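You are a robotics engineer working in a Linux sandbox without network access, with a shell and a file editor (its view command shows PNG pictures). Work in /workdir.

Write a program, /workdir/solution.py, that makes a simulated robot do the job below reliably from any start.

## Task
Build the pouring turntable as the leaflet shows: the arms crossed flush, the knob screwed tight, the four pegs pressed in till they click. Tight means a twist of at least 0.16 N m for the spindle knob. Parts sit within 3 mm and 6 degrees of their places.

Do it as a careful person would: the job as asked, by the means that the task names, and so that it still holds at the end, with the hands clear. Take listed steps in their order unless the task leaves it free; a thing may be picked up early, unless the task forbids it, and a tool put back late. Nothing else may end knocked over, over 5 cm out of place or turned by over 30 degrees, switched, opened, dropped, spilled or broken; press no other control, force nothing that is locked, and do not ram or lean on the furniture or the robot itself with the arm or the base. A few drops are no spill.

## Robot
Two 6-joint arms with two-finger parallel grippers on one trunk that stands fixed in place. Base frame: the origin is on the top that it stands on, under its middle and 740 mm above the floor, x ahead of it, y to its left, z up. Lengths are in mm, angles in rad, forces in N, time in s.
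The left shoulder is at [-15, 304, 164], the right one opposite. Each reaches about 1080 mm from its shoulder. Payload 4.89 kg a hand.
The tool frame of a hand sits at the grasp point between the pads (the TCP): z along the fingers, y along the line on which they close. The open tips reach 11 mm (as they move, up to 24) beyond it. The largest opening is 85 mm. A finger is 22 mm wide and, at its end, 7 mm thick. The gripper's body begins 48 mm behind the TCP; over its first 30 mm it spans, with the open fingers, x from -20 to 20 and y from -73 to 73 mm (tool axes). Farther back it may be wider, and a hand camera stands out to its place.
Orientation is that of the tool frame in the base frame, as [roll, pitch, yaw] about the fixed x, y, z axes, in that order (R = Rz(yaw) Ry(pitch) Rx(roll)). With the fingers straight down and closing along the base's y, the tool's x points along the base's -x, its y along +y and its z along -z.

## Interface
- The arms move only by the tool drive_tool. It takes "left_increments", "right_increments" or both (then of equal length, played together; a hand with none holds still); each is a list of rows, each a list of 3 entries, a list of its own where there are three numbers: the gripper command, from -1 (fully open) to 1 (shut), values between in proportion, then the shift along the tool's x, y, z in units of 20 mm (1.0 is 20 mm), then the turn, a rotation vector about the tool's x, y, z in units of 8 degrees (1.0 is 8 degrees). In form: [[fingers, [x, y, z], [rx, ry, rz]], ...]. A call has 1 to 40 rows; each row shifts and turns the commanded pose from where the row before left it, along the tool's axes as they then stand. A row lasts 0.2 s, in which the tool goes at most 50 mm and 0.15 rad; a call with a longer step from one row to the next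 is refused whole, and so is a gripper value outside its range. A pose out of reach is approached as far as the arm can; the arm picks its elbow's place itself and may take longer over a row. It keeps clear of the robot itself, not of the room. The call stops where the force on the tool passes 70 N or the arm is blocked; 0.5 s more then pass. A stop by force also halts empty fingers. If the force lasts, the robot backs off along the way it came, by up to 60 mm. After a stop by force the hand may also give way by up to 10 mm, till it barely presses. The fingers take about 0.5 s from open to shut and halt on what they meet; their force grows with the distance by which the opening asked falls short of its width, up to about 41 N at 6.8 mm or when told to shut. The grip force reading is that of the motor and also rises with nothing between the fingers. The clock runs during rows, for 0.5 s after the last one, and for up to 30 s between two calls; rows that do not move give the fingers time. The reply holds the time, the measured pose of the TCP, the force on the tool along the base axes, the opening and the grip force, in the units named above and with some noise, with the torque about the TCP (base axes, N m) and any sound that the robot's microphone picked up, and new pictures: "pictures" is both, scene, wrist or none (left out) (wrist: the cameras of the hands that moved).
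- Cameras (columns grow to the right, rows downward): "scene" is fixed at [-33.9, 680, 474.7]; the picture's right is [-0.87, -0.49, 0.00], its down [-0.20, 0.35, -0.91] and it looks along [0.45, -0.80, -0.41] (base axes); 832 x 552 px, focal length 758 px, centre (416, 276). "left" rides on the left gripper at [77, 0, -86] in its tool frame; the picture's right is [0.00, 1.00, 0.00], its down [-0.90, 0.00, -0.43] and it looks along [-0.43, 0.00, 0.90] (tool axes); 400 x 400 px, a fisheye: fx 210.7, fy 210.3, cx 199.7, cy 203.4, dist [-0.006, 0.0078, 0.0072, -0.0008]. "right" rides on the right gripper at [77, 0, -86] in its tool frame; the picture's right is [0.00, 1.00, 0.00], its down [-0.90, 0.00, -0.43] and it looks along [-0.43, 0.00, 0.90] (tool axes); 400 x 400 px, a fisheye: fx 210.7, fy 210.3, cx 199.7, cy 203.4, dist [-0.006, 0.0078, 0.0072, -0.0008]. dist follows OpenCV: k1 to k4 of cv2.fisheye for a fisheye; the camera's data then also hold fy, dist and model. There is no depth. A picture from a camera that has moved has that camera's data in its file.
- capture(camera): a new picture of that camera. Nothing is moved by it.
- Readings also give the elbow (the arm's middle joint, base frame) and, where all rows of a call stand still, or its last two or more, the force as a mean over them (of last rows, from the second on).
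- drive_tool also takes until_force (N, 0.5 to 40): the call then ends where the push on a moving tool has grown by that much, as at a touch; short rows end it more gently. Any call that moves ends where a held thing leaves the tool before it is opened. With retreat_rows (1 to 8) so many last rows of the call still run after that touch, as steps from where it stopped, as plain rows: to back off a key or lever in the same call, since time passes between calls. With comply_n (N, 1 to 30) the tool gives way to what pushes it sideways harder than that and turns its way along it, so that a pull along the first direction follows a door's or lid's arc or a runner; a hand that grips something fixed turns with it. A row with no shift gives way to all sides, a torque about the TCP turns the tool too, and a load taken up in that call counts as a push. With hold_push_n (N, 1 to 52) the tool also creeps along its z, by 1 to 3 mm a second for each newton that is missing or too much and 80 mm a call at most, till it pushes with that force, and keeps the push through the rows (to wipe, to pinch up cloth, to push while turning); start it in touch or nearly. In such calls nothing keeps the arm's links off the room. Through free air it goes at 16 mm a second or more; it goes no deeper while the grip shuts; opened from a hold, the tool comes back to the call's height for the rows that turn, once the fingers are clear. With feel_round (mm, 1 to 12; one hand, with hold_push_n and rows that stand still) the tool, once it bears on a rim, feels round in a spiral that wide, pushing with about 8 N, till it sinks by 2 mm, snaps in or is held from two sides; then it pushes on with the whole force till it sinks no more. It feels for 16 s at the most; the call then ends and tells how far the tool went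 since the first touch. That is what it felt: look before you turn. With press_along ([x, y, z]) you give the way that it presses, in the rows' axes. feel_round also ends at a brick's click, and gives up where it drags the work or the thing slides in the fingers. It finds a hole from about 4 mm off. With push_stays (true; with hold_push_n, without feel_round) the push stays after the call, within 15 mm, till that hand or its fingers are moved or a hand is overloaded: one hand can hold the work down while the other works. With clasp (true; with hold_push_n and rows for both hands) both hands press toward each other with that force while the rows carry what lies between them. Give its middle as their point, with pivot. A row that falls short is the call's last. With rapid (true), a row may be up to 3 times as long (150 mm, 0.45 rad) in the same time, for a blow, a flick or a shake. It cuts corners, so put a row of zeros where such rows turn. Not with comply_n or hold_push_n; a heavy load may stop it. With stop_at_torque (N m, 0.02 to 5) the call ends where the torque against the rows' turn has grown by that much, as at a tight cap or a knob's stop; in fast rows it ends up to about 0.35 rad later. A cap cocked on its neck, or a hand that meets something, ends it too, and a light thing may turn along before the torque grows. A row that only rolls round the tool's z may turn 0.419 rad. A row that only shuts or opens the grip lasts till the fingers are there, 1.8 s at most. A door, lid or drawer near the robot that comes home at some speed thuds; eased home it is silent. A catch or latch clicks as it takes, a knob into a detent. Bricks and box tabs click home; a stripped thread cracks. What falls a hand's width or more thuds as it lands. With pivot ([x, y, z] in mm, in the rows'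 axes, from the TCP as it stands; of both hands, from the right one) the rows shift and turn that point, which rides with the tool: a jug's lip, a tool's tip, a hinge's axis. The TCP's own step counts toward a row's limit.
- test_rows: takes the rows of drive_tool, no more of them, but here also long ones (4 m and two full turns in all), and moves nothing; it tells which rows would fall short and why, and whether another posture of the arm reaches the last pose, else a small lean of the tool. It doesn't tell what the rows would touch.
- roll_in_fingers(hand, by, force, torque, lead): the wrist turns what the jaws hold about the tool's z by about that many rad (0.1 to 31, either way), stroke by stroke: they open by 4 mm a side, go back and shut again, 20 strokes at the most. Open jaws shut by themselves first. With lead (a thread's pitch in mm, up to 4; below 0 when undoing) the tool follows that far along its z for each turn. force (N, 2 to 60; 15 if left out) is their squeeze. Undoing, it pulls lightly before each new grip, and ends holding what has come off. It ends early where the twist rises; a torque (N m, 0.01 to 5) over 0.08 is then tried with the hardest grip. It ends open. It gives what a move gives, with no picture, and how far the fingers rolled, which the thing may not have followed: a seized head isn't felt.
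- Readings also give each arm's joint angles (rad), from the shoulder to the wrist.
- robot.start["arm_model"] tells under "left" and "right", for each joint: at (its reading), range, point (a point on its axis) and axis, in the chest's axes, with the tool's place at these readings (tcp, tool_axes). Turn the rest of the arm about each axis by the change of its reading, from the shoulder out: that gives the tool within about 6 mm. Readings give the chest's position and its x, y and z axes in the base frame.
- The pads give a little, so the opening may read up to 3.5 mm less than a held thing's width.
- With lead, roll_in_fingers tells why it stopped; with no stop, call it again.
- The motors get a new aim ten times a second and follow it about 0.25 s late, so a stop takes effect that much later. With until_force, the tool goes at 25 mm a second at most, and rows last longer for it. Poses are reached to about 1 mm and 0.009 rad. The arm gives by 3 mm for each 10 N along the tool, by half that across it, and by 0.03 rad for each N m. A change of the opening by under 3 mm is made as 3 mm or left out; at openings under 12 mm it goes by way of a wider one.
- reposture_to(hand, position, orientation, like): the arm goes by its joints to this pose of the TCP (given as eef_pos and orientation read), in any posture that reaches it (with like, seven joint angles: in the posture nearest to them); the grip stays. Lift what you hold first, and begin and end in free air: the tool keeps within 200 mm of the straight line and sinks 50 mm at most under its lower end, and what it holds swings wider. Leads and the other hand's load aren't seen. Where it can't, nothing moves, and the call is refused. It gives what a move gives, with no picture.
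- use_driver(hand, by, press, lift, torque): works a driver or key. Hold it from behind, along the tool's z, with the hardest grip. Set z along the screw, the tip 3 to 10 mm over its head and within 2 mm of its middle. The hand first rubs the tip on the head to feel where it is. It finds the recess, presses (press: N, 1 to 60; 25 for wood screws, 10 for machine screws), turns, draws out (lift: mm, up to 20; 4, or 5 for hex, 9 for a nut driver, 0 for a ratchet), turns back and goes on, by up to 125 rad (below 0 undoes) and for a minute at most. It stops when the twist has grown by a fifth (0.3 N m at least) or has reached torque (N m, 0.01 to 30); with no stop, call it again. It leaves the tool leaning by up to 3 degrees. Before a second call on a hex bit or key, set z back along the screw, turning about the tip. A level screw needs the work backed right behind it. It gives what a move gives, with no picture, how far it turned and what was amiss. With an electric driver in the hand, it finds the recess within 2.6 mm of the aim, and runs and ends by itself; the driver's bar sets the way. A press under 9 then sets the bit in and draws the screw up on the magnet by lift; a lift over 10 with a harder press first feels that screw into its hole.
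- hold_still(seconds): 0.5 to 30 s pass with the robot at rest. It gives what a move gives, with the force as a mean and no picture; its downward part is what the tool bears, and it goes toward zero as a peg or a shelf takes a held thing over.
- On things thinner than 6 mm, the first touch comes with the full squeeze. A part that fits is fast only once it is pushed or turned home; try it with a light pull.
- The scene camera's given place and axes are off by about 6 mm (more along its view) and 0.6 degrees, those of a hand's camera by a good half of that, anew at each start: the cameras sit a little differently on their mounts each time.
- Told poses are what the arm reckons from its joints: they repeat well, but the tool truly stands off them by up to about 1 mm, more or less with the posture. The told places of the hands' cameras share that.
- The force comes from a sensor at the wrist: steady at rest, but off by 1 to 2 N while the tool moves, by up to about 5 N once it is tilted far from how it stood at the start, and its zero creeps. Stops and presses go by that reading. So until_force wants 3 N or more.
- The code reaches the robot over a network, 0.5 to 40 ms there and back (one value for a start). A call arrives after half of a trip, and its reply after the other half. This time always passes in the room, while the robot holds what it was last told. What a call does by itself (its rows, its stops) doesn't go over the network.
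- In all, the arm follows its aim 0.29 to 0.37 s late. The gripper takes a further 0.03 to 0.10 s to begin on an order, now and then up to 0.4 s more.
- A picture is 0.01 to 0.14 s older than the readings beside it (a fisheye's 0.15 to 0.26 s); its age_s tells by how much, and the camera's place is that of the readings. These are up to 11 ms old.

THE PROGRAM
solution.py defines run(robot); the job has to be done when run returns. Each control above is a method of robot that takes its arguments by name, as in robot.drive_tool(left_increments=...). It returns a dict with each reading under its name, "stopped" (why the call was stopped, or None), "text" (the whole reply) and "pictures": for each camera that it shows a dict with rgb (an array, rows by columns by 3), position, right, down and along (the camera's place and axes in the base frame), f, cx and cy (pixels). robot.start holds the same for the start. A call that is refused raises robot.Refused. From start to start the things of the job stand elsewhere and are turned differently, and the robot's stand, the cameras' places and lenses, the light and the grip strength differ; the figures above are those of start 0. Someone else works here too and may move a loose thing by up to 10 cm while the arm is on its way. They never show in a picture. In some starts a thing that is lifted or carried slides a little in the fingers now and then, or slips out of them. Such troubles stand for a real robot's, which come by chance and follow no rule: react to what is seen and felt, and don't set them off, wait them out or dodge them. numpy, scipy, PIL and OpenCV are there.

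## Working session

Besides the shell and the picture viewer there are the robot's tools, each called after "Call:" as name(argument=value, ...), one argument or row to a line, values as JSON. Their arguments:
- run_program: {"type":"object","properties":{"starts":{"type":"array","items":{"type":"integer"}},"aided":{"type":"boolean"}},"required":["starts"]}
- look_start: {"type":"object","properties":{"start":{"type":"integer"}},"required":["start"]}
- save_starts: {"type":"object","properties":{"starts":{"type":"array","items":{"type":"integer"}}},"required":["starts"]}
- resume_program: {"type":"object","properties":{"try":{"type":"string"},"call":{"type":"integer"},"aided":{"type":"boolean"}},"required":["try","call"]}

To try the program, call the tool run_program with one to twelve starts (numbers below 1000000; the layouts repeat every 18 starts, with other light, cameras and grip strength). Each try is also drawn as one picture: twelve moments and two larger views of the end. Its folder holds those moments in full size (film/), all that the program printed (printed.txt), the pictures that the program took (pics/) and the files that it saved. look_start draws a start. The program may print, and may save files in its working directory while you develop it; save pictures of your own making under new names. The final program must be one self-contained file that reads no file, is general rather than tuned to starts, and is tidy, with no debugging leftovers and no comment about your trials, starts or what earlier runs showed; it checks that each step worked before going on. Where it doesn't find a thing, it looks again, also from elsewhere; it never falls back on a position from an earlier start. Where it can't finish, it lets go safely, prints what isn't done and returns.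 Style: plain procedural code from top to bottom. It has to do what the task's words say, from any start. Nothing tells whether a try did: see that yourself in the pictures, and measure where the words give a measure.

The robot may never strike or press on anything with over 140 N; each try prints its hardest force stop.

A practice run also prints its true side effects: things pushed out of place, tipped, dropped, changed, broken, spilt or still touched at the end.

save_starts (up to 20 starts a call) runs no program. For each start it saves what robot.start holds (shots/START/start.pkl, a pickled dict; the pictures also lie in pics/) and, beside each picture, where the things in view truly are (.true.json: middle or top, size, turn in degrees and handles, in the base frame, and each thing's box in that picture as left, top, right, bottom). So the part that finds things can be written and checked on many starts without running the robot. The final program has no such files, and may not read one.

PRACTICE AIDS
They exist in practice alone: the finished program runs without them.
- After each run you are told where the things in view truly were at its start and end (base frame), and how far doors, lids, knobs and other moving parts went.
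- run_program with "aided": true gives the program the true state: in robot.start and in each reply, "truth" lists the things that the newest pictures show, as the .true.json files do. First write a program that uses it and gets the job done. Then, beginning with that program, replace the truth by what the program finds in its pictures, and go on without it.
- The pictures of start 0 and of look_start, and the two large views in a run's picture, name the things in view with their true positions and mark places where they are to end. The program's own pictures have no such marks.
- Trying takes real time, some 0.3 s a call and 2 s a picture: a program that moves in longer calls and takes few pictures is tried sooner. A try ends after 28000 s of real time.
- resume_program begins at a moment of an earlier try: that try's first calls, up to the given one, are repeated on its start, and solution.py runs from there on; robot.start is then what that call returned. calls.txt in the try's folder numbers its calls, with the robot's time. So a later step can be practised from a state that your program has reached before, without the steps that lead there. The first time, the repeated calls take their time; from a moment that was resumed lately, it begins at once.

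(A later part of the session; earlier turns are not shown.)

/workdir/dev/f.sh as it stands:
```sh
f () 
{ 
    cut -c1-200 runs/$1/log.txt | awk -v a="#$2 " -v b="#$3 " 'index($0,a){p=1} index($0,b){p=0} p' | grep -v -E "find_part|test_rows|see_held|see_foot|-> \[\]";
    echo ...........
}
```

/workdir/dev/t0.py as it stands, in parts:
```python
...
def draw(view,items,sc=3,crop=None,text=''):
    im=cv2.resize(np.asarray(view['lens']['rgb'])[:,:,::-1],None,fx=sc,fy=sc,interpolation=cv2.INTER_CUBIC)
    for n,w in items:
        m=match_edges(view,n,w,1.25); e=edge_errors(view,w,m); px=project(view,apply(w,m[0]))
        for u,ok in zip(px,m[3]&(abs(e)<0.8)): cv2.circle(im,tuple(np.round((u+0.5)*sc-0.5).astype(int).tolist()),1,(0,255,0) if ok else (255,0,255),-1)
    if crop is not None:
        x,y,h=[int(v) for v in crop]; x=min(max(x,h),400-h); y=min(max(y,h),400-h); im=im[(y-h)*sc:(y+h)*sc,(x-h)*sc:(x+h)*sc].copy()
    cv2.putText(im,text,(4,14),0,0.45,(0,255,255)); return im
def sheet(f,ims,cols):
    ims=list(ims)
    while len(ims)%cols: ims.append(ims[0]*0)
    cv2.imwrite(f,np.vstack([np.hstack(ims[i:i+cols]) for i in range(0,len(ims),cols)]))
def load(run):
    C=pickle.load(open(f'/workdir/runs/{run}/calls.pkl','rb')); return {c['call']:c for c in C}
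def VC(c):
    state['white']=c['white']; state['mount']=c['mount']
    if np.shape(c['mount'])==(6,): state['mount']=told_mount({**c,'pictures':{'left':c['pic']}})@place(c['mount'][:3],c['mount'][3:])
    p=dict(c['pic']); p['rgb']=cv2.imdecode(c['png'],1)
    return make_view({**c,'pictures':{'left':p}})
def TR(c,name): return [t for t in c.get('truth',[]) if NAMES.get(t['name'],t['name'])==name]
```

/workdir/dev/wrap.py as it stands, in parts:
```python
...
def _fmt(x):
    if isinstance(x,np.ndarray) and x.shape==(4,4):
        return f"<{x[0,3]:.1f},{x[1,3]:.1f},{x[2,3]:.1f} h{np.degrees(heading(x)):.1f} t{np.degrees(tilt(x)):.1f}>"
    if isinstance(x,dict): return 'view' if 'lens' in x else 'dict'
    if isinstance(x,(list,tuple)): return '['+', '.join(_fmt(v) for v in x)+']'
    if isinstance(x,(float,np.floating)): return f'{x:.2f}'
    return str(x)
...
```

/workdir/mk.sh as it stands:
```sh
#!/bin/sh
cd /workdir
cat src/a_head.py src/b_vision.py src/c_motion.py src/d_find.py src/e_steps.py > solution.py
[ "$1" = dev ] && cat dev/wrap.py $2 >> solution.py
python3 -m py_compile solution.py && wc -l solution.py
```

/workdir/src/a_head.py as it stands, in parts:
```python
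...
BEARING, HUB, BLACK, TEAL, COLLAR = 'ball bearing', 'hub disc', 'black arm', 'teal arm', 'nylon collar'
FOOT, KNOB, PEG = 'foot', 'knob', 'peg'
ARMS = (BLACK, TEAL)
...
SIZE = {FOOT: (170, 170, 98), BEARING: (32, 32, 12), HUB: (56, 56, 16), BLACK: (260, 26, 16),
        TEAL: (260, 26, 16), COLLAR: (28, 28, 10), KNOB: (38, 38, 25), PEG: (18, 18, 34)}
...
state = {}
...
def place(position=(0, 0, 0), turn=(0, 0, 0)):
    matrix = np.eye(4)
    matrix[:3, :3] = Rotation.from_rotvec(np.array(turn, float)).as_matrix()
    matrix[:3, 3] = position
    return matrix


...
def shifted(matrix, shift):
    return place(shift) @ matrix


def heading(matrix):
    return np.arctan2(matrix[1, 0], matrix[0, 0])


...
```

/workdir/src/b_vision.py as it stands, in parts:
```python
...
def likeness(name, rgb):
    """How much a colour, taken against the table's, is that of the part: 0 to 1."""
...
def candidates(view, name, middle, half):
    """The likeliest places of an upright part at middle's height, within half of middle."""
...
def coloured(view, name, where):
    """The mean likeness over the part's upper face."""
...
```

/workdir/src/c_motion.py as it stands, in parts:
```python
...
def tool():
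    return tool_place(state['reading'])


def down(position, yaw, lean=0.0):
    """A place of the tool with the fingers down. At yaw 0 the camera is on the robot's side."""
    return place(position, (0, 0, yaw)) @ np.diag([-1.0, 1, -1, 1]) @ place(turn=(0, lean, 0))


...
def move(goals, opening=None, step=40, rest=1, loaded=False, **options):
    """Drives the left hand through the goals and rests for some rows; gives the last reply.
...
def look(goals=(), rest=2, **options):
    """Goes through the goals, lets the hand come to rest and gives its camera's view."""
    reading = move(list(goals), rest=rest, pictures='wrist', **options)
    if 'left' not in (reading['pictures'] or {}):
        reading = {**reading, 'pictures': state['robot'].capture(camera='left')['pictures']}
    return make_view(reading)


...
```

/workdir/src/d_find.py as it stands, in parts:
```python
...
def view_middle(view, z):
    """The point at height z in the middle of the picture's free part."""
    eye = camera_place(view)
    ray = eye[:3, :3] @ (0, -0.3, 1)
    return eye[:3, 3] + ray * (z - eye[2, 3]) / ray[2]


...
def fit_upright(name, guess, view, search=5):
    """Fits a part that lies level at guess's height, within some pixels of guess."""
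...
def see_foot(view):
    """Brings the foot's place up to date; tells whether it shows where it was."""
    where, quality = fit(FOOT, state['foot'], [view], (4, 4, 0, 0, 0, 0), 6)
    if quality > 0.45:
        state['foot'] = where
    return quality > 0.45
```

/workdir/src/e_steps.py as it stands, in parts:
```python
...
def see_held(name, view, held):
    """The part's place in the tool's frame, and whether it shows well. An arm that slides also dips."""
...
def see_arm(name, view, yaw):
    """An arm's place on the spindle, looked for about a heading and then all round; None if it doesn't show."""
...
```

```bash
cd /workdir && cat > /tmp/h5.py <<'E'
exec(open('/workdir/dev/t0.py').read())
C=load('015_start33'); ims=[]
for k,n,w in ((123,BLACK,place((281.3,-1.9,69.9),(0,0,np.radians(134.9)))),(141,BLACK,place((281.4,-1.9,69.9),(0,0,np.radians(134.9))))):
    v=VC(C[k]); ims.append(draw(v,[(n,w),(TEAL,w@place(turn=(0,0,np.pi/2)))],sc=2,text=str(k)))
sheet('/tmp/a.png',ims,2)
E
python3 /tmp/h5.py; . dev/f.sh; f 015_start41 136 156 | grep -v "fit see_held"; f 015_start35 140 166 | grep -v "fit see_held"
```

```text
      #136 drive [3] t425 [184.0, 136.5, 103.8] y109.4 F[-1.5, 1.8, 6.8] gap17.5
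      #137 drive [3] t426 [184.0, 136.4, 102.7] y109.4 F[-2.4, 2.0, 8.5] gap17.5
      #138 drive [3] t428 [184.3, 136.2, 101.3] y109.4 F[-2.7, 2.6, 10.8] gap17.5
      #139 drive [3] t429 [184.3, 136.2, 97.9] y109.4 F[-1.6, 1.8, 8.7] gap17.5 heard: snap
    << press_home  -> True
    #140 drive [7] t431 [184.8, 136.4, 111.5] y109.4 F[1.1, -0.5, -1.8] gap17.5
    #141 drive [3] t432 [184.7, 136.4, 111.5] y109.4 F[-0.1, 0.8, -0.4] gap32.5
    #142 drive [2] t433 [184.5, 136.6, 150.3] y109.3 F[-0.1, 0.4, -0.7] gap32.5
  << set_peg  -> True
  #143 drive [2, 'wrist'] t434 [184.6, 136.7, 150.0] y109.4 F[-0.1, 0.4, -0.4] gap32.5
       truth peg [186.0, 136.0, 85.0] yaw -57.0 tilt 3 in tool [-2.1  0.6 65. ]
       fit see_arm black arm [<263.4,54.0,69.7 h133.5 t0.7>, 0.50] col 0.85
  == see_arm [black arm, view, 2.34] -> <263.4,54.0,69.7 h133.5 t0.7>
       fit check_seat peg [<185.4,134.8,86.8 h133.5 t0.0>, 0.93] col 1.00
  == check_seat [peg, <186.2,135.4,84.0 h133.5 t0.0>, view] -> False
<< fit_part  -> False
>> fit_part [peg]
  >> pick_up [peg]
    >> reach_round [peg, <185.4,134.8,86.8 h133.5 t0.0>, []]
      == choose_yaw [peg, <185.4,134.8,86.8 h133.5 t0.0>, []] -> -1.57
      #145 drive [30, 'wrist'] t441 [185.3, 134.8, 154.5] y-90.2 F[-0.5, 0.2, 0.2] gap32.5
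           truth peg [186.0, 136.0, 85.0] yaw -57.0 tilt 3 in tool [ 1.2  0.6 69.5]
         fit fit_upright peg [<185.4,136.7,86.8 h133.5 t0.0>, 0.95] col 1.00
      #146 drive [1] t442 [185.7, 136.2, 145.3] y-90.2 F[-0.1, 0.4, 0.2] gap32.5
      #147 drive [4, 8] t444 [184.4, 137.0, 109.3] y-89.7 F[0.1, 0.4, 0.1] gap32.5
      #148 drive [2, 'wrist'] t445 [184.5, 136.9, 109.5] y-89.7 F[0.0, 0.2, 0.3] gap32.5
           truth peg [186.0, 136.0, 85.0] yaw -57.0 tilt 3 in tool [-1.   1.5 24.5]
         fit fit_upright peg [<185.6,137.6,86.8 h133.5 t0.0>, 0.75] col 1.00
    << reach_round  -> <185.6,137.6,86.8 h133.5 t0.0>
    #149 drive [4, 'wrist'] t446 [184.6, 136.8, 109.5] y-89.6 F[0.8, -0.3, 0.3] gap18.0
         truth peg [185.0, 136.0, 84.0] yaw -56.0 tilt 4 in tool [-0.8  0.4 25.5]
       fit fit_upright peg [<185.2,137.0,86.8 h133.5 t0.0>, 0.63] col 1.00
    #150 drive [3] t448 [184.8, 136.5, 125.0] y-89.6 F[3.9, -3.5, -14.4] gap18.0
  << pick_up  -> <0.2,0.6,22.7 h180.0 t180.0>
  >> set_peg [<0.2,0.6,22.7 h180.0 t180.0>, 2]
    == choose_twist [<186.5,135.4,78.0 h133.5 t0.0>, <0.2,0.6,22.7 h180.0 t180.0>] -> <0.0,0.0,0.0 h25.0 t0.0>
    #152 drive [30, 'wrist'] t454 [187.4, 136.1, 146.3] y108.2 F[0.1, 0.9, -0.2] gap17.5 heard: pop
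         truth peg [187.0, 138.0, 121.0] yaw 141.0 tilt 1 in tool [-1.9 -0.4 25.3]
         fit see_arm black arm [<263.5,53.6,69.6 h134.5 t0.8>, 0.31] col 0.80
         fit see_arm black arm [<263.5,53.6,69.6 h134.5 t0.8>, 0.31] col 0.80
    == see_arm [black arm, view, 2.33] -> None
    >> enter_hole [<186.5,135.4,78.0 h133.5 t0.0>, <0.8,0.9,22.7 h155.0 t180.0>]
      #153 drive [6] t458 [192.4, 131.7, 122.2] y109.3 F[-0.7, 0.4, 0.6] gap17.5
      #154 drive [4] t459 [191.6, 131.0, 113.5] y109.3 F[-1.0, 1.0, 4.9] gap17.5
      #155 drive [3] t460 [192.3, 130.5, 112.7] y108.9 F[-3.1, 2.7, 8.0] gap17.5
...........
      #140 drive [30, 'wrist'] t435 [158.9, 45.3, 154.9] y-89.9 F[-0.3, -0.5, 0.3] gap32.3
         fit fit_upright peg [<158.5,47.2,86.6 h134.4 t0.0>, 0.98] col 1.00
      #141 drive [1] t436 [158.0, 46.9, 144.3] y-89.9 F[-0.3, -0.1, -0.3] gap32.3
      #142 drive [4, 8] t438 [158.8, 47.3, 109.3] y-90.2 F[0.2, -0.2, 0.0] gap32.3
      #143 drive [2, 'wrist'] t439 [158.8, 47.4, 109.2] y-90.2 F[0.1, -0.1, 0.0] gap32.3
           truth peg [159.0, 46.0, 84.0] yaw -63.0 tilt 3 in tool [-1.5  0.2 25.2]
         fit fit_upright peg [<158.2,47.9,86.6 h134.4 t0.0>, 0.89] col 1.00
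    << reach_round  -> <158.2,47.9,86.6 h134.4 t0.0>
    #144 drive [4, 'wrist'] t441 [158.8, 47.3, 109.2] y-90.2 F[0.3, -0.1, 0.1] gap17.6
         truth peg [159.0, 46.0, 84.0] yaw -63.0 tilt 3 in tool [-1.4  0.2 25.2]
       fit fit_upright peg [<158.4,48.1,86.6 h134.4 t0.0>, 0.92] col 1.00
    #145 drive [3] t442 [159.8, 46.6, 124.9] y-90.1 F[4.6, -5.1, -14.7] gap17.6
  << pick_up  -> <0.8,-0.4,22.6 h180.0 t179.8>
  >> set_peg [<0.8,-0.4,22.6 h180.0 t179.8>, 2]
    == choose_twist [<159.7,45.8,78.0 h134.4 t0.0>, <0.8,-0.4,22.6 h180.0 t179.8>] -> <0.0,0.0,0.0 h25.0 t0.0>
    #147 drive [30, 'wrist'] t449 [159.1, 47.0, 146.1] y109.5 F[-0.5, 0.1, -0.5] gap17.6 heard: pop
         truth peg [159.0, 49.0, 121.0] yaw 136.0 tilt 3 in tool [-1.9 -0.6 25.1]
         fit see_arm black arm [<232.8,-29.1,69.9 h135.7 t0.5>, 0.50] col 0.95
    == see_arm [black arm, view, 2.35] -> <232.8,-29.1,69.9 h135.7 t0.5>
    >> enter_hole [<152.5,49.2,78.0 h135.7 t0.0>, <1.0,-0.6,22.6 h155.0 t179.8>]
      #148 drive [5] t451 [157.2, 45.5, 123.0] y111.1 F[0.1, -0.4, -0.4] gap17.6
      #149 drive [4] t453 [156.6, 45.2, 112.4] y111.6 F[0.5, -0.2, 2.5] gap17.6
      #150 drive [3] t454 [157.4, 43.5, 111.1] y111.7 F[0.0, 0.2, 2.7] gap17.6
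      #151 drive [3] t455 [157.8, 43.2, 111.0] y111.7 F[0.3, -0.1, 2.5] gap17.6
      #152 drive [3] t456 [158.9, 42.7, 110.5] y111.6 F[0.0, 0.2, 2.2] gap17.6
      #153 drive [3] t458 [159.1, 42.5, 110.5] y111.7 F[0.5, -0.1, 1.7] gap17.6
      #154 drive [3] t459 [159.8, 41.0, 111.3] y111.6 F[1.7, -1.3, 1.8] gap17.6
      #155 drive [3] t460 [160.1, 41.0, 110.9] y111.7 F[0.5, -0.4, 2.1] gap17.6
      #156 drive [8] t463 [151.8, 49.7, 110.2] y110.8 F[1.1, -1.1, 3.1] gap17.6
      #157 drive [5, 4] t464 [151.7, 49.8, 107.5] y110.8 F[-0.1, 0.1, 2.5] gap17.6 stopped in row 5 
      #158 drive [2] t465 [151.7, 49.8, 107.7] y110.9 F[-0.1, 0.1, 2.7] gap17.6
    << enter_hole  -> False
    #159 drive [6] t467 [151.8, 49.7, 136.9] y110.8 F[-0.2, -0.2, -0.4] gap17.6
>> put_back [peg]
  #160 drive [7, 15] t469 [151.4, 49.9, 170.2] y110.8 F[-0.1, 0.0, -0.9] gap17.6
  #161 drive [28] t475 [159.0, 47.2, 139.1] y-90.0 F[-0.2, 0.5, -0.6] gap17.6
  #162 drive [6, 4] t477 [159.1, 46.9, 114.6] y-90.4 F[-0.3, -0.5, 1.2] gap17.6 stopped in row 6 
  #163 drive [3] t479 [159.0, 47.0, 114.4] y-90.4 F[-0.3, -0.5, -0.7] gap32.3
  #164 drive [2] t480 [159.2, 47.7, 149.9] y-90.5 F[-0.6, -0.2, -0.6] gap32.3
<< put_back  -> None
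#165 drive [14] t484 [330.0, -0.4, 239.5] y0.2 F[-0.3, -0.3, -0.8] gap32.3
mount [ 76.34  -3.04 -94.2 ]
...........
```

View /tmp/a.png

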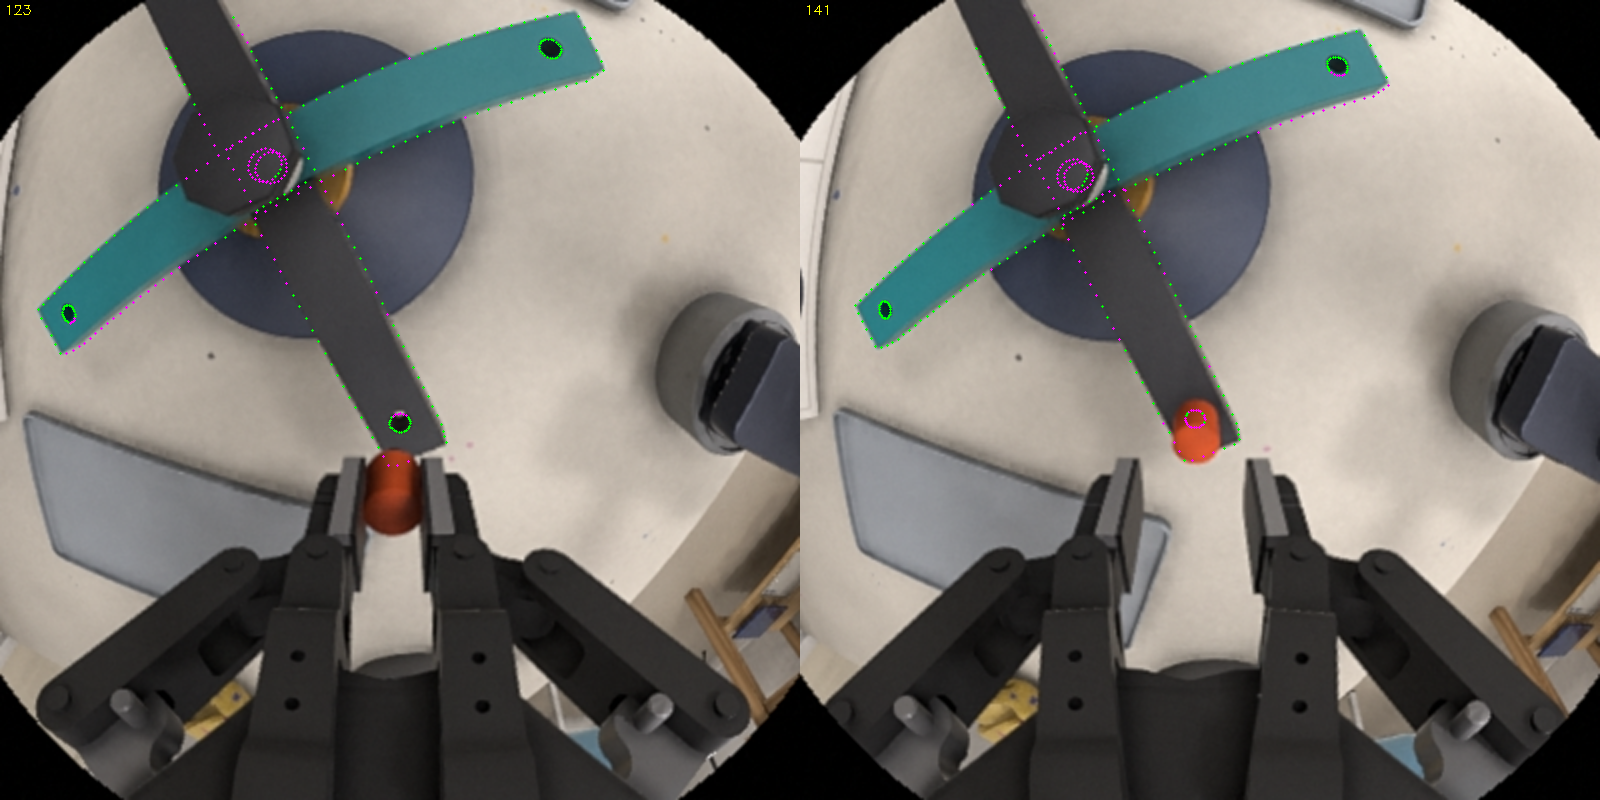

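```bash
cd /workdir && . dev/f.sh; f 015_start40 50 66 | grep -v "fit see_held" | cut -c1-160; awk '/fit_part \[teal/{c++} c==1' runs/015_start37/log.txt | cut -c1-170 | grep -v -E "test_rows|see_foot|== see_held" | head -75
```

```text
      == choose_yaw [black arm, <313.6,348.7,12.0 h12.0 t0.0>, []] -> 0.21
      #51 drive [8, 'wrist'] t115 [344.3, 355.0, 74.1] y12.1 F[0.3, 0.0, 0.3] gap39.6
           truth black arm [313.0, 349.0, 12.0] yaw -168.0 tilt 0 in tool [31.7  0.6 62.2]
         fit fit_upright black arm [<313.3,348.6,12.0 h11.9 t0.0>, 0.92] col 0.82
      #52 drive [1] t116 [344.3, 354.9, 65.2] y12.1 F[0.2, 0.3, 0.3] gap39.6
      #53 drive [4, 8] t118 [344.8, 354.9, 42.2] y11.7 F[0.5, 0.6, 1.2] gap40.0 stopped in row 4 
      #54 drive [2] t119 [344.9, 355.0, 45.1] y11.7 F[0.0, 0.2, -0.1] gap40.0
      #55 drive [2, 'wrist'] t120 [344.9, 355.0, 45.0] y11.7 F[0.1, 0.0, -0.3] gap40.0
           truth black arm [323.0, 321.0, 12.0] yaw -168.0 tilt 0 in tool [ 28.4 -28.7  33.1]
         fit fit_upright black arm [<331.7,348.3,12.0 h11.9 t0.0>, 0.25] col 0.50
      #56 drive [3] t121 [344.6, 355.2, 89.8] y11.7 F[0.0, 0.0, -0.5] gap40.0
    << reach_round  -> None
      #57 drive [8, 'wrist'] t124 [320.0, 270.0, 200.6] y0.1 F[0.0, 0.4, -0.1] gap39.6
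      == spot_parts [view, teal arm, 4] -> [<327.6,279.9,12.0 h11.9 t0.0>, <434.7,302.6,12.0 h12.0 t0.0>]
      #58 drive [14, 'wrist'] t130 [330.0, 170.3, 199.1] y-90.2 F[0.0, 0.1, -0.4] gap39.6
      == spot_parts [view, teal arm, 4] -> [<327.4,279.7,12.0 h12.2 t0.0>]
      #59 drive [6, 'wrist'] t134 [230.0, 59.9, 220.6] y-90.1 F[0.3, 0.3, -0.2] gap39.6
      == spot_parts [view, teal arm, 4] -> [<327.5,279.3,12.0 h12.0 t0.0>]
      #60 drive [14, 'wrist'] t140 [330.4, 0.7, 240.6] y-0.0 F[-0.1, 0.1, -0.2] gap39.6
      == spot_parts [view, nylon collar, 4] -> [<285.5,-187.8,9.0 h0.0 t0.0>]
      == spot_parts [view, peg, 7] -> [<358.8,-162.6,24.0 h0.0 t0.0>, <362.4,-212.3,24.0 h0.0 t0.0>]
      #61 drive [14, 'wrist'] t147 [289.8, -120.1, 200.8] y-90.0 F[0.4, 0.5, 0.0] gap39.6
      == spot_parts [view, nylon collar, 4] -> [<285.6,-189.2,9.0 h0.0 t0.0>]
      == spot_parts [view, knob, 4] -> [<303.2,-287.5,16.5 h3.7 t0.0>]
      == spot_parts [view, peg, 7] -> [<359.3,-163.1,24.0 h0.0 t0.0>]
      #62 drive [6, 'wrist'] t151 [400.2, -200.1, 199.9] y-90.0 F[-0.2, 0.1, 0.1] gap39.6
      == spot_parts [view, nylon collar, 4] -> [<285.8,-188.6,9.0 h0.0 t0.0>]
      == spot_parts [view, knob, 4] -> [<309.2,-281.0,16.5 h13.1 t0.0>]
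      == spot_parts [view, peg, 7] -> [<366.4,-263.1,24.0 h0.0 t0.0>, <369.9,-313.3,24.0 h0.0 t0.0>, <362.6,-212.9,24.0 h0.0 t0.0>, <358.9,-162.9,24.0 h0.0 t0.0
      #63 drive [6, 'wrist'] t156 [289.9, -300.7, 199.6] y-90.0 F[0.8, 0.1, -0.1] gap39.6
      == spot_parts [view, nylon collar, 4] -> [<286.1,-188.4,9.0 h0.0 t0.0>]
      == spot_parts [view, knob, 4] -> [<303.3,-287.2,16.5 h3.8 t0.0>]
      == spot_parts [view, peg, 7] -> [<370.5,-312.5,24.0 h0.0 t0.0>, <367.0,-262.7,24.0 h0.0 t0.0>, <363.2,-212.7,24.0 h0.0 t0.0>, <359.4,-162.9,24.0 h0.0 t0.0
      #64 drive [6, 'wrist'] t160 [329.2, -417.6, 199.4] y-90.0 F[0.4, 0.4, -0.1] gap39.6
      == spot_parts [view, knob, 4] -> [<303.4,-287.7,16.5 h4.3 t0.0>]
      == spot_parts [view, peg, 7] -> [<370.3,-312.2,24.0 h0.0 t0.0>, <366.6,-262.5,24.0 h0.0 t0.0>]
#65 drive [13] t166 [329.9, -1.5, 243.5] y0.2 F[0.3, -0.4, -0.1] gap39.6
mount [ 71.14  -0.93 -81.67]
...........
>> fit_part [teal arm]
  >> pick_up [teal arm]
    == find_part [teal arm] -> <299.3,296.2,12.0 h-8.8 t0.0>
    >> reach_round [teal arm, <299.3,296.2,12.0 h-8.8 t0.0>, []]
      == choose_yaw [teal arm, <299.3,296.2,12.0 h-8.8 t0.0>, []] -> -0.15
      #68 drive [11, 'wrist'] t162 [330.9, 291.5, 75.3] y-8.9 F[0.9, -0.2, 1.4] gap40.0
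           truth teal arm [300.0, 296.0, 12.0] yaw 171.0 tilt 0 in tool [31.  -0.6 63.4]
         fit fit_upright teal arm [<299.3,296.3,12.0 h-9.0 t0.0>, 0.94] col 0.92
      #69 drive [1] t163 [331.0, 291.4, 64.7] y-8.9 F[0.6, 0.3, 0.7] gap40.0
      #70 drive [4, 8] t165 [330.9, 291.0, 29.8] y-8.9 F[0.6, -0.5, 0.5] gap40.0
      #71 drive [2, 'wrist'] t166 [330.9, 291.0, 29.9] y-8.9 F[0.6, -0.5, 0.5] gap40.0
           truth teal arm [300.0, 296.0, 12.0] yaw 171.0 tilt 0 in tool [31.2  0.2 18. ]
         fit fit_upright teal arm [<299.2,296.0,12.0 h-8.8 t0.0>, 0.82] col 0.94
    << reach_round  -> <299.2,296.0,12.0 h-8.8 t0.0>
    #72 drive [4, 'wrist'] t168 [330.8, 291.0, 30.0] y-8.9 F[1.5, -0.8, -0.2] gap25.9
         truth teal arm [300.0, 296.0, 12.0] yaw 171.0 tilt 0 in tool [31.1  0.2 18.1]
       fit fit_upright teal arm [<298.9,295.7,12.0 h-8.9 t0.0>, 0.83] col 0.95
    #73 drive [3] t169 [330.5, 290.9, 50.5] y-8.9 F[0.1, -0.7, -2.1] gap25.9
  << pick_up  -> <32.2,-0.2,18.1 h180.0 t179.7>
  >> thread_on [teal arm, <32.2,-0.2,18.1 h180.0 t179.7>, 0.77]
    >> hover_over_spindle [teal arm, <32.2,-0.2,18.1 h180.0 t179.7>, 0.77]
      #74 drive [13, 'wrist'] t172 [328.4, 124.7, 148.0] y44.1 F[-0.1, -0.1, -0.4] gap25.9
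           truth teal arm [306.0, 102.0, 130.0] yaw -136.0 tilt 0 in tool [31.8 -0.7 18.1]
           fit see_held teal arm [<305.2,102.3,129.4 h44.0 t0.5>, 0.93] col 0.93
           fit see_held teal arm [<305.2,102.3,130.0 h44.0 t0.2>, 0.92] col 0.93
           fit see_arm black arm [<304.6,102.4,69.8 h-45.9 t0.4>, 0.72] col 0.71
      == see_arm [black arm, view, -0.80] -> <304.6,102.4,69.8 h-45.9 t0.4>
      #75 drive [3, 'wrist'] t174 [327.6, 125.3, 130.0] y44.1 F[0.2, -0.3, -0.2] gap25.9
           truth teal arm [305.0, 103.0, 112.0] yaw -136.0 tilt 0 in tool [31.7 -0.3 18.1]
           fit see_held teal arm [<304.4,102.9,111.9 h44.0 t0.2>, 0.95] col 0.93
           fit see_held teal arm [<304.4,102.9,112.0 h44.0 t0.2>, 0.97] col 0.93
      #76 drive [2] t175 [327.5, 124.4, 126.1] y44.1 F[0.3, -0.2, -0.7] gap25.9
    << hover_over_spindle  -> <32.2,0.1,18.1 h-180.0 t179.7>
    #77 drive [17, 4] t178 [327.4, 124.2, 105.1] y44.1 F[0.1, 0.7, -0.8] gap25.9 stopped in row 10 (left hand): the force on the tool changed by as much as was asked; the
    #78 drive [2, 'wrist'] t179 [327.4, 124.2, 105.6] y44.1 F[0.3, 0.6, -0.6] gap25.9
         truth teal arm [305.0, 102.0, 88.0] yaw -136.0 tilt 1 in tool [31.4 -0.2 17.8]
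         fit see_held teal arm [<304.3,101.6,87.7 h44.0 t0.4>, 0.94] col 0.92
         fit see_held teal arm [<304.3,101.6,87.7 h44.0 t0.5>, 0.93] col 0.92
    #79 drive [9, 7] t181 [328.0, 124.1, 95.7] y44.0 F[0.0, 0.2, 1.1] gap25.9 stopped in row 6 
    #80 drive [2, 'wrist'] t182 [328.0, 124.1, 95.7] y44.1 F[0.1, 0.0, 0.8] gap25.9
         truth teal arm [305.0, 102.0, 78.0] yaw -136.0 tilt 1 in tool [31.8  0.4 17.9]
         fit see_held teal arm [<305.3,101.8,77.5 h44.1 t0.5>, 0.85] col 0.87
         fit see_held teal arm [<305.3,101.8,77.8 h44.1 t0.6>, 0.88] col 0.87
    >> find_notch [<31.7,0.1,18.1 h-180.0 t179.7>]
      #81 drive [3] t184 [327.5, 124.5, 98.5] y44.9 F[-0.5, 0.1, -1.2] gap25.9
      #82 drive [6, 4] t185 [327.6, 124.5, 95.7] y44.9 F[-0.6, 0.5, 0.9] gap25.9 stopped in row 4 
      #83 drive [3] t186 [327.7, 123.4, 98.5] y43.3 F[-0.3, 1.1, -1.3] gap25.9
      #84 drive [6, 4] t187 [327.6, 123.5, 97.7] y43.3 F[0.5, 0.7, -1.8] gap25.9 stopped in row 2 
      #85 drive [2] t188 [327.3, 124.7, 99.4] y45.4 F[-1.0, 1.4, -2.0] gap25.9
      #86 drive [7, 4] t189 [327.3, 124.7, 99.0] y45.5 F[-0.6, 0.6, -2.1] gap25.9 stopped in row 2 
      #87 drive [2] t190 [328.5, 123.6, 98.6] y42.8 F[-3.7, 1.1, -0.4] gap25.9
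      #88 drive [6, 4] t192 [328.5, 123.7, 96.0] y42.6 F[0.0, 0.6, 0.3] gap25.9 stopped in row 4 
      #89 drive [3] t193 [326.9, 125.2, 97.4] y46.5 F[-3.4, 2.6, -3.2] gap25.9
      #90 drive [6, 4] t194 [327.1, 125.4, 96.7] y46.3 F[-2.8, 1.8, -3.6] gap25.9 stopped in row 3 
      #91 drive [3] t195 [328.8, 123.2, 98.4] y42.0 F[-2.3, 2.3, -3.4] gap25.9
      #92 drive [6, 4] t196 [329.0, 123.1, 97.7] y41.8 F[-1.8, 0.9, -1.9] gap25.9 stopped in row 3 
    << find_notch  -> None
    #93 drive [6, 4] t197 [329.0, 123.3, 96.5] y41.8 F[-2.9, 1.9, -3.7] gap25.9 stopped in row 3 
    #94 drive [2, 'wrist'] t198 [329.0, 123.3, 96.7] y41.8 F[-3.0, 1.9, -3.1] gap25.9
         truth teal arm [306.0, 102.0, 79.0] yaw -138.0 tilt 1 in tool [31.2 -0.4 18. ]
         fit see_held teal arm [<305.4,102.0,78.7 h41.7 t0.5>, 0.81] col 0.87
         fit see_held teal arm [<305.3,102.0,78.9 h41.7 t0.6>, 0.81] col 0.86
    >> find_notch [<31.7,0.1,18.1 h-179.9 t179.7>]
      #95 drive [3] t200 [328.7, 123.7, 99.4] y42.6 F[-2.1, 2.8, -3.4] gap25.9
      #96 drive [7, 4] t201 [328.4, 123.7, 98.5] y42.7 F[-3.0, 2.0, -1.7] gap25.9 stopped in row 3 
      #97 drive [2] t202 [329.3, 123.1, 99.0] y41.0 F[-2.7, 1.8, -2.9] gap25.9
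      #98 drive [7, 4] t203 [329.5, 122.9, 98.8] y40.6 F[-2.8, 2.0, 1.3] gap25.9 stopped in row 3 
      #99 drive [2] t204 [328.3, 124.0, 99.2] y43.4 F[-4.4, 4.9, -1.0] gap25.9
      #100 drive [7, 4] t205 [328.1, 123.8, 98.4] y43.5 F[-2.7, 2.9, -3.2] gap25.9 stopped in row 3 
      #101 drive [2] t206 [329.1, 122.6, 99.1] y40.6 F[-4.7, 2.7, -3.1] gap25.9
      #102 drive [7, 4] t207 [329.5, 122.9, 98.0] y40.6 F[-3.3, 2.3, -1.7] gap25.9 stopped in row 3 
      #103 drive [2] t208 [328.3, 124.0, 98.9] y44.0 F[-3.4, 2.7, -3.4] gap25.9
      #104 drive [6, 4] t210 [328.3, 124.0, 98.7] y43.9 F[-3.0, 2.4, 0.3] gap25.9 stopped in row 2 
      #105 drive [2] t211 [329.5, 122.1, 98.9] y39.5 F[-2.5, 2.2, -3.5] gap25.9
      #106 drive [7, 4] t212 [329.7, 122.0, 98.6] y39.2 F[-3.3, 2.6, 1.4] gap25.9 stopped in row 2 
```

```bash
cd /workdir && cat > /tmp/h6.py <<'E'
exec(open('/workdir/dev/t0.py').read())
import os
for run in sorted(glob.glob('/workdir/runs/01[45]*')):
    run=os.path.basename(run); C=load(run)
    for k in sorted(C,reverse=True):
        c=C[k]
        if 'png' in c and c.get('truth') and c['left_finger_gap']>25 and sum(t['centre'][2]>80 for t in TR(c,PEG))>=2:
            print(run,k,[(t['centre'][2],t['tilt']) for t in TR(c,PEG) if t['centre'][2]>80],[(t['tilt']) for n in ARMS for t in TR(c,n)]); break
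E
python3 /tmp/h6.py
```

```text
014_start19 212 [(84.0, 2), (84.0, 3), (84.0, 1), (85.0, 2)] [0, 0]
014_start21 240 [(84.0, 3), (84.0, 1), (85.0, 3), (85.0, 2)] [0, 0]
014_start23 244 [(84.0, 2), (85.0, 2), (84.0, 1), (85.0, 4)] [0, 0]
014_start25 208 [(84.0, 2), (85.0, 2), (85.0, 2), (84.0, 2)] [0, 0]
014_start26 224 [(85.0, 2), (84.0, 2), (84.0, 1), (84.0, 3)] [0, 0]
014_start27 222 [(85.0, 2), (84.0, 2), (84.0, 1), (84.0, 3)] [0, 0]
014_start29 226 [(84.0, 2), (84.0, 1), (85.0, 3), (84.0, 2)] [0, 0]
014_start30 228 [(84.0, 2), (84.0, 1), (85.0, 3), (84.0, 3)] [0, 0]
015_start33 242 [(85.0, 3), (84.0, 1), (84.0, 1), (84.0, 2)] [0, 0]
015_start36 296 [(85.0, 2), (85.0, 2), (84.0, 2), (85.0, 2)] [0, 0]
015_start38 252 [(84.0, 2), (85.0, 1), (85.0, 2), (84.0, 3)] [0, 0]
015_start39 235 [(85.0, 3), (84.0, 1), (85.0, 2), (85.0, 3)] [0, 0]
015_start42 268 [(85.0, 1), (85.0, 2)] [0, 0]
015_start43 269 [(84.0, 2), (85.0, 1), (85.0, 2), (85.0, 3)] [0, 0]
015_start44 243 [(84.0, 2), (85.0, 2), (84.0, 1), (84.0, 3)] [0, 0]
```

```bash
cd /workdir && cat > /tmp/h7.py <<'E'
exec(open('/workdir/dev/t0.py').read())
C=load('015_start40'); ims=[]
for k in (57,58):
    v=VC(C[k]); print(TR(C[k],BLACK)[0]['centre'])
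    for g in candidates(v,BLACK,view_middle(v,20),200):
        w,q=fit_upright(BLACK,shifted(g,(0,0,-8)),v); print(k,g[:3,3],np.degrees(heading(g)).round(),'->',w[:3,3],np.degrees(heading(w)).round(1),round(q,2),round(coloured(v,BLACK,w),2))
    t=TR(C[k],BLACK)[0]; w,q=fit_upright(BLACK,place(t['centre'],(0,0,np.radians(t['yaw']))),v); print('from truth',w[:3,3],q,coloured(v,BLACK,w))
    ims.append(draw(v,[(BLACK,w)],sc=2))
    ims.append(cv2.resize((np.dstack([likeness(BLACK,v['rgb'])]*3)*255).astype(np.uint8),None,fx=2,fy=2))
sheet('/tmp/a.png',[cv2.resize(i,None,fx=.75,fy=.75) for i in ims],2)
import os
for run in sorted(glob.glob('/workdir/runs/01[345]*')):
    run=os.path.basename(run); C=load(run); out=[]
    for k,c in C.items():
        if 'png' in c and c['todo'][:1]==[TEAL] and TR(c,TEAL) and TR(c,BLACK) and TR(c,TEAL)[0]['centre'][2]>60:
            t,b=TR(c,TEAL)[0],TR(c,BLACK)[0]
            if t['centre'][2]<120: out.append(f"z{t['centre'][2]:.0f}:{(t['yaw']-b['yaw'])%180-90:.0f}/{b['tilt']}")
    print(run,*out[:28])
E
python3 /tmp/h7.py
```

```text
[323.0, 321.0, 12.0]
57 [379.91 321.38  20.  ] 9.0 -> [345.68 324.59  12.  ] 11.8 0.49 0.86
57 [133.91 447.38  20.  ] 78.0 -> [133.46 453.31  12.  ] 77.0 0.32 0.83
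57 [115.91 363.38  20.  ] 78.0 -> [119.95 344.23  12.  ] 77.5 0.22 0.73
57 [112.91 345.38  20.  ] 78.0 -> [110.82 348.77  12.  ] 79.4 0.28 0.91
57 [121.91 396.38  20.  ] 78.0 -> [111.16 363.27  12.  ] 75.4 0.29 0.9
57 [118.91 381.38  20.  ] 78.0 -> [110.58 349.5   12.  ] 76.9 0.28 0.89
from truth [323.21 319.94  12.  ] 0.896774193548387 0.7848856449127197
[323.0, 321.0, 12.0]
58 [330.89 313.99  20.  ] 9.0 -> [324.42 313.87  12.  ] 8.6 0.41 0.73
58 [462.89 361.99  20.  ] 27.0 -> [465.77 358.63  12.  ] 27.2 0.25 0.66
58 [363.89 367.99  20.  ] -27.0 -> [372.83 352.18  12.  ] -26.5 0.23 0.45
58 [399.89 382.99  20.  ] -48.0 -> [401.5  365.47  12.  ] -47.0 0.23 0.49
58 [426.89 271.99  20.  ] 3.0 -> [437.73 284.79  12.  ] 1.6 0.2 0.12
58 [360.89 265.99  20.  ] 6.0 -> [357.78 253.56  12.  ] 5.2 0.27 0.17
from truth [323.12 319.9   12.  ] 0.9230769230769231 0.7455140948295593
013_start18 z110:0/0 z111:0/0 z110:0/0 z110:0/0 z111:0/0
013_start22 z110:0/0 z110:0/0
013_start28 z109:0/0 z111:0/0 z110:0/0 z110:0/0 z110:-1/0
014_start19 z110:0/0
014_start20
014_start21 z106:-1/0 z107:0/0
014_start23 z109:0/0
014_start24
014_start25 z110:0/0
014_start26 z110:0/0 z110:1/0
014_start27 z110:0/0
014_start29 z108:0/0
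014_start30 z110:0/0
014_start31
014_start32
015_start33 z112:0/0 z70:0/0 z70:0/0
015_start34 z112:-1/0 z78:-1/0 z78:-2/0 z78:-4/0 z81:-4/0 z113:0/0 z70:0/1 z70:0/0
015_start35 z112:0/0 z88:0/0 z70:0/0 z70:0/0
015_start36 z112:1/0 z88:0/0 z87:1/0 z70:0/1 z70:0/0
015_start37 z112:0/0 z88:0/0 z78:0/0 z79:-2/0 z78:-4/0 z111:1/0 z87:1/0 z78:0/0 z78:-2/0 z78:-3/0 z112:0/0 z88:0/0 z78:0/0 z78:-2/0 z78:-2/0 z113:87/0 z88:87/0 z86:87/0 z87:-90/0 z86:-90/1 z112:86/0 z87:86/0 z86:86/0 z86:86/0 z86:86/0 z112:87/0 z88:87/0 z86:87/0
015_start38 z112:0/0 z70:0/0 z70:0/0
015_start39 z112:0/0 z70:0/0 z70:0/0
015_start40
015_start41 z112:0/0 z88:0/0 z88:0/0 z70:0/1 z70:0/0
015_start42 z112:0/0 z88:-1/0 z78:-1/0 z78:-2/0 z78:-2/0 z112:0/0 z86:0/0 z86:0/0 z78:0/0 z70:1/0 z70:1/0
015_start43 z112:0/0 z70:0/0 z70:0/0
015_start44 z112:1/0 z70:0/0 z70:0/0
```

View /tmp/a.png

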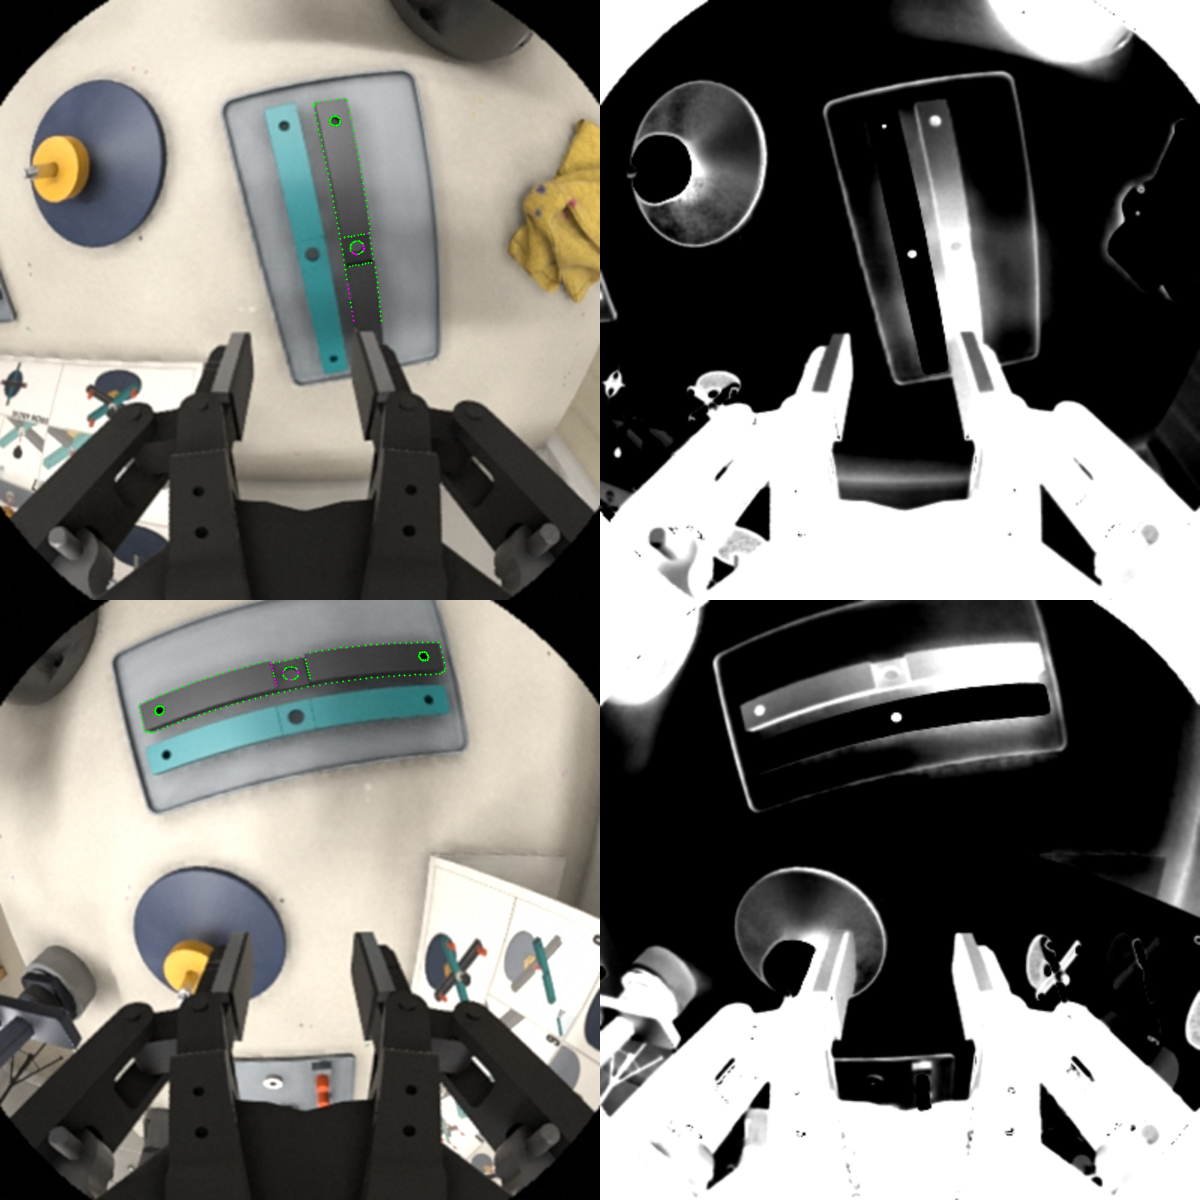

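```bash
cd /workdir && cat > dev/res.py <<'E'
# res.py RUN CALL body.py -> dev/_r.py : restores the state and runs body()
exec(open('/workdir/dev/t0.py').read())
run,k=sys.argv[1],int(sys.argv[2]); C=load(run); c=C[k]
foot=[TR(C[i],FOOT) for i in C if i<=k and TR(C[i],FOOT)][-1][0]['centre']
blk=[TR(C[i],BLACK) for i in C if i<=k and TR(C[i],BLACK) and TR(C[i],BLACK)[0]['centre'][2]>60]
cross=np.radians((blk[-1][0]['yaw']+135)%180-135) if blk else -np.pi/4
gap=c['left_finger_gap']; n=c['todo'][0]
open('/workdir/dev/_r.py','w').write(f'''
def _run(robot):
    order=[BEARING,HUB,BLACK,TEAL,COLLAR,KNOB,PEG]
    state.update({{'robot':robot,'reading':robot.start,'opening':{0 if abs(gap-SIZE[n][1]+1)<3 else gap},'white':np.array({c['white'].tolist()}),'cross':{cross},
      'to do':{c['todo']},'loose':{{n:[] for n in order}},'last seen':{{}},'mount':np.array({c['mount'].tolist()}),'foot':place({foot})}})
    state['aim']=tool(); state['taken at']=tool()
    body()
'''+open(sys.argv[3]).read())
E
cat > dev/b1.py <<'E'
def body():
    held=down((0,0,0),0)[:4,:4].T@place((-32,0,-18))
    v=look(); see_foot(v); held,ok=see_held(TEAL,v,held); b=see_arm(BLACK,v,state['cross'])
    print('teal',_fmt(tool()@held),'black',_fmt(b))
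    r=move([],rest=3,hold_push_n=5,feel_round=2); print(r['text'][:300] if 0 else '',r['left_eef_pos'],r['left_force'])
    v=look(); held,ok=see_held(TEAL,v,held); b=see_arm(BLACK,v,state['cross'])
    print('teal',_fmt(tool()@held),'black',_fmt(b))
E
python3 dev/res.py 015_start37 80 dev/b1.py && ./mk.sh dev dev/_r.py; for s in 34 42; do awk '/fit_part \[teal/{c++} c==1' runs/015_start$s/log.txt | grep -B6 -m1 ">> find_notch" | cut -c1-150; done; grep -n "" runs/015_start37/calls.txt | sed -n 78,83p | cut -c1-150
```

```text
1071 solution.py
    #77 drive [17, 4] t163 [362.9, 52.3, 95.7] y45.2 F[-0.3, -0.3, -0.4] gap26.1 stopped in row 14 (left hand): the force on the tool changed by as mu
    #78 drive [2, 'wrist'] t164 [362.9, 52.3, 95.9] y45.1 F[-0.7, -0.4, -1.0] gap26.1
         truth teal arm [341.0, 30.0, 78.0] yaw -135.0 tilt 0 in tool [31.3 -0.1 17.9]
         fit see_held teal arm [<340.5,30.0,77.7 h45.0 t0.0>, 0.90] col 0.90
         fit see_held teal arm [<340.5,30.0,77.8 h45.0 t0.0>, 0.88] col 0.90
    == see_held [teal arm, view, <31.9,0.1,18.1 h-179.9 t179.6>] -> [<31.6,0.2,18.1 h-179.9 t179.6>, True]
    >> find_notch [<31.6,0.2,18.1 h-179.9 t179.6>]
    #76 drive [9, 7] t155 [307.6, 36.2, 96.2] y44.6 F[-0.8, -0.7, 0.1] gap26.0 stopped in row 7 
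    #77 drive [2, 'wrist'] t156 [307.5, 36.2, 96.2] y44.6 F[0.0, -0.7, 0.0] gap26.0
         truth teal arm [284.0, 13.0, 78.0] yaw -136.0 tilt 0 in tool [33.  -0.1 18.2]
         fit see_held teal arm [<284.8,13.5,78.0 h44.4 t0.3>, 0.87] col 0.89
         fit see_held teal arm [<284.8,13.5,78.1 h44.4 t0.3>, 0.88] col 0.89
    == see_held [teal arm, view, <32.5,-0.3,18.1 h-179.8 t179.7>] -> [<32.1,-0.3,18.1 h-179.8 t179.7>, True]
    >> find_notch [<32.1,-0.3,18.1 h-179.8 t179.7>]
78:78 179.1 s drive_tool
79:79 181.0 s drive_tool
80:80 182.1 s drive_tool
81:81 183.5 s drive_tool
82:82 184.8 s drive_tool
83:83 186.1 s drive_tool
```

Call:
resume_program(
  try="015_start37",
  call=80,
  aided=true,
)

```text
start 37: the program ran to its end; ended at 189 s after 3 calls; force stops 0; side effects: spin high is still touched; picture: runs/016_start37/film.png
truly, at the start (base frame, mm): spindle foot middle [305.0, 100.0, 49.0], turned 12.0 degrees; ball bearing middle [239.0, -173.0, 10.0], turned 92.0 degrees; hub disc middle [247.0, -273.0, 12.0], turned 92.0 degrees; nylon collar middle [314.0, -171.0, 9.0], turned 92.0 degrees; black arm middle [310.0, 365.0, 12.0], turned 171.0 degrees; teal arm middle [300.0, 296.0, 12.0], turned 171.0 degrees; spindle knob middle [327.0, -270.0, 17.0], turned 92.0 degrees; canvas peg middle [389.0, -148.0, 24.0], turned 92.0 degrees; canvas peg middle [390.0, -198.0, 24.0], turned 92.0 degrees; canvas peg middle [392.0, -248.0, 24.0], turned 92.0 degrees; canvas peg middle [393.0, -298.0, 24.0], turned 92.0 degrees; turntable leaflet middle [594.0, 77.0, 133.0], turned -89.0 degrees; turntable parts tray middle [316.0, -226.0, 9.0], turned -88.0 degrees; turntable arms tray middle [305.0, 331.0, 6.0], turned -99.0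 degrees
truly, at the end (base frame, mm): spindle foot middle [305.0, 102.0, 49.0], turned 12.0 degrees; ball bearing middle [305.0, 102.0, 40.0], turned 91.0 degrees; hub disc middle [305.0, 102.0, 54.0], turned 119.0 degrees; nylon collar middle [314.0, -171.0, 9.0], turned 92.0 degrees; black arm middle [305.0, 102.0, 70.0], turned 134.0 degrees; teal arm middle [305.0, 102.0, 70.0], turned -136.0 degrees; canvas peg middle [389.0, -148.0, 24.0], turned 92.0 degrees; turntable arms tray middle [305.0, 331.0, 6.0], turned -99.0 degrees; turntable leaflet middle [594.0, 77.0, 133.0], turned -89.0 degrees; turntable parts tray middle [316.0, -226.0, 9.0], turned -88.0 degrees
teal <305.1,101.9,78.0 h44.1 t0.8> black <304.6,102.0,69.9 h-45.8 t0.3>
 [327.2, 124.6, 88.0] [0.9, -1.0, 1.0]
teal <303.7,101.7,70.3 h44.0 t0.7> black <304.6,101.9,70.0 h-45.8 t0.2>
left ['teal arm', 'nylon collar', 'knob', 'peg', 'peg', 'peg', 'peg'] clock 188.8 calls 3 pics 2
```

```bash
cd /workdir && python3 dev/res.py 015_start34 78 dev/b1.py && ./mk.sh dev dev/_r.py
```

```text
1071 solution.py
```

Call:
resume_program(
  try="015_start34",
  call=78,
  aided=true,
)

```text
start 34: the program ran to its end; ended at 171 s after 3 calls; force stops 0; side effects: spin high is still touched; picture: runs/017_start34/film.png
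truly, at the start (base frame, mm): spindle foot middle [340.0, 30.0, 49.0], turned -37.0 degrees; ball bearing middle [234.0, -230.0, 10.0], turned 97.0 degrees; hub disc middle [251.0, -329.0, 12.0], turned 97.0 degrees; nylon collar middle [309.0, -221.0, 9.0], turned 97.0 degrees; black arm middle [325.0, 343.0, 12.0], turned -178.0 degrees; teal arm middle [328.0, 273.0, 12.0], turned -178.0 degrees; spindle knob middle [330.0, -319.0, 17.0], turned 97.0 degrees; canvas peg middle [381.0, -192.0, 24.0], turned 97.0 degrees; canvas peg middle [387.0, -242.0, 24.0], turned 97.0 degrees; canvas peg middle [393.0, -292.0, 24.0], turned 97.0 degrees; canvas peg middle [399.0, -341.0, 24.0], turned 97.0 degrees; turntable leaflet middle [593.0, 22.0, 133.0], turned -90.0 degrees; turntable parts tray middle [315.0, -276.0, 9.0], turned -83.0 degrees; dial tray middle [517.0, 35.0, 665.0], turned -90.0 degrees; turntable arms tray middle [327.0, 308.0, 6.0], turned -88.0 degrees
truly, at the end (base frame, mm): spindle foot middle [340.0, 30.0, 49.0], turned -37.0 degrees; hub disc middle [340.0, 30.0, 54.0], turned 126.0 degrees; nylon collar middle [309.0, -221.0, 9.0], turned 97.0 degrees; black arm middle [340.0, 30.0, 70.0], turned 135.0 degrees; teal arm middle [340.0, 29.0, 70.0], turned -135.0 degrees; spindle knob middle [330.0, -319.0, 17.0], turned 97.0 degrees; canvas peg middle [381.0, -192.0, 24.0], turned 97.0 degrees; canvas peg middle [387.0, -242.0, 24.0], turned 97.0 degrees; canvas peg middle [393.0, -292.0, 24.0], turned 97.0 degrees; canvas peg middle [399.0, -341.0, 24.0], turned 97.0 degrees; turntable leaflet middle [593.0, 22.0, 133.0], turned -90.0 degrees; turntable arms tray middle [327.0, 308.0, 6.0], turned -88.0 degrees; turntable parts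 tray middle [315.0, -276.0, 9.0], turned -83.0 degrees
teal <340.4,29.9,78.0 h45.0 t0.4> black <339.3,29.5,69.7 h-44.8 t0.1>
 [362.5, 51.8, 87.8] [-0.8, -0.7, 0.6]
teal <339.2,29.1,69.9 h44.2 t0.4> black <339.4,30.2,69.9 h-45.7 t0.1>
left ['teal arm', 'nylon collar', 'knob', 'peg', 'peg', 'peg', 'peg'] clock 170.8 calls 3 pics 2
```

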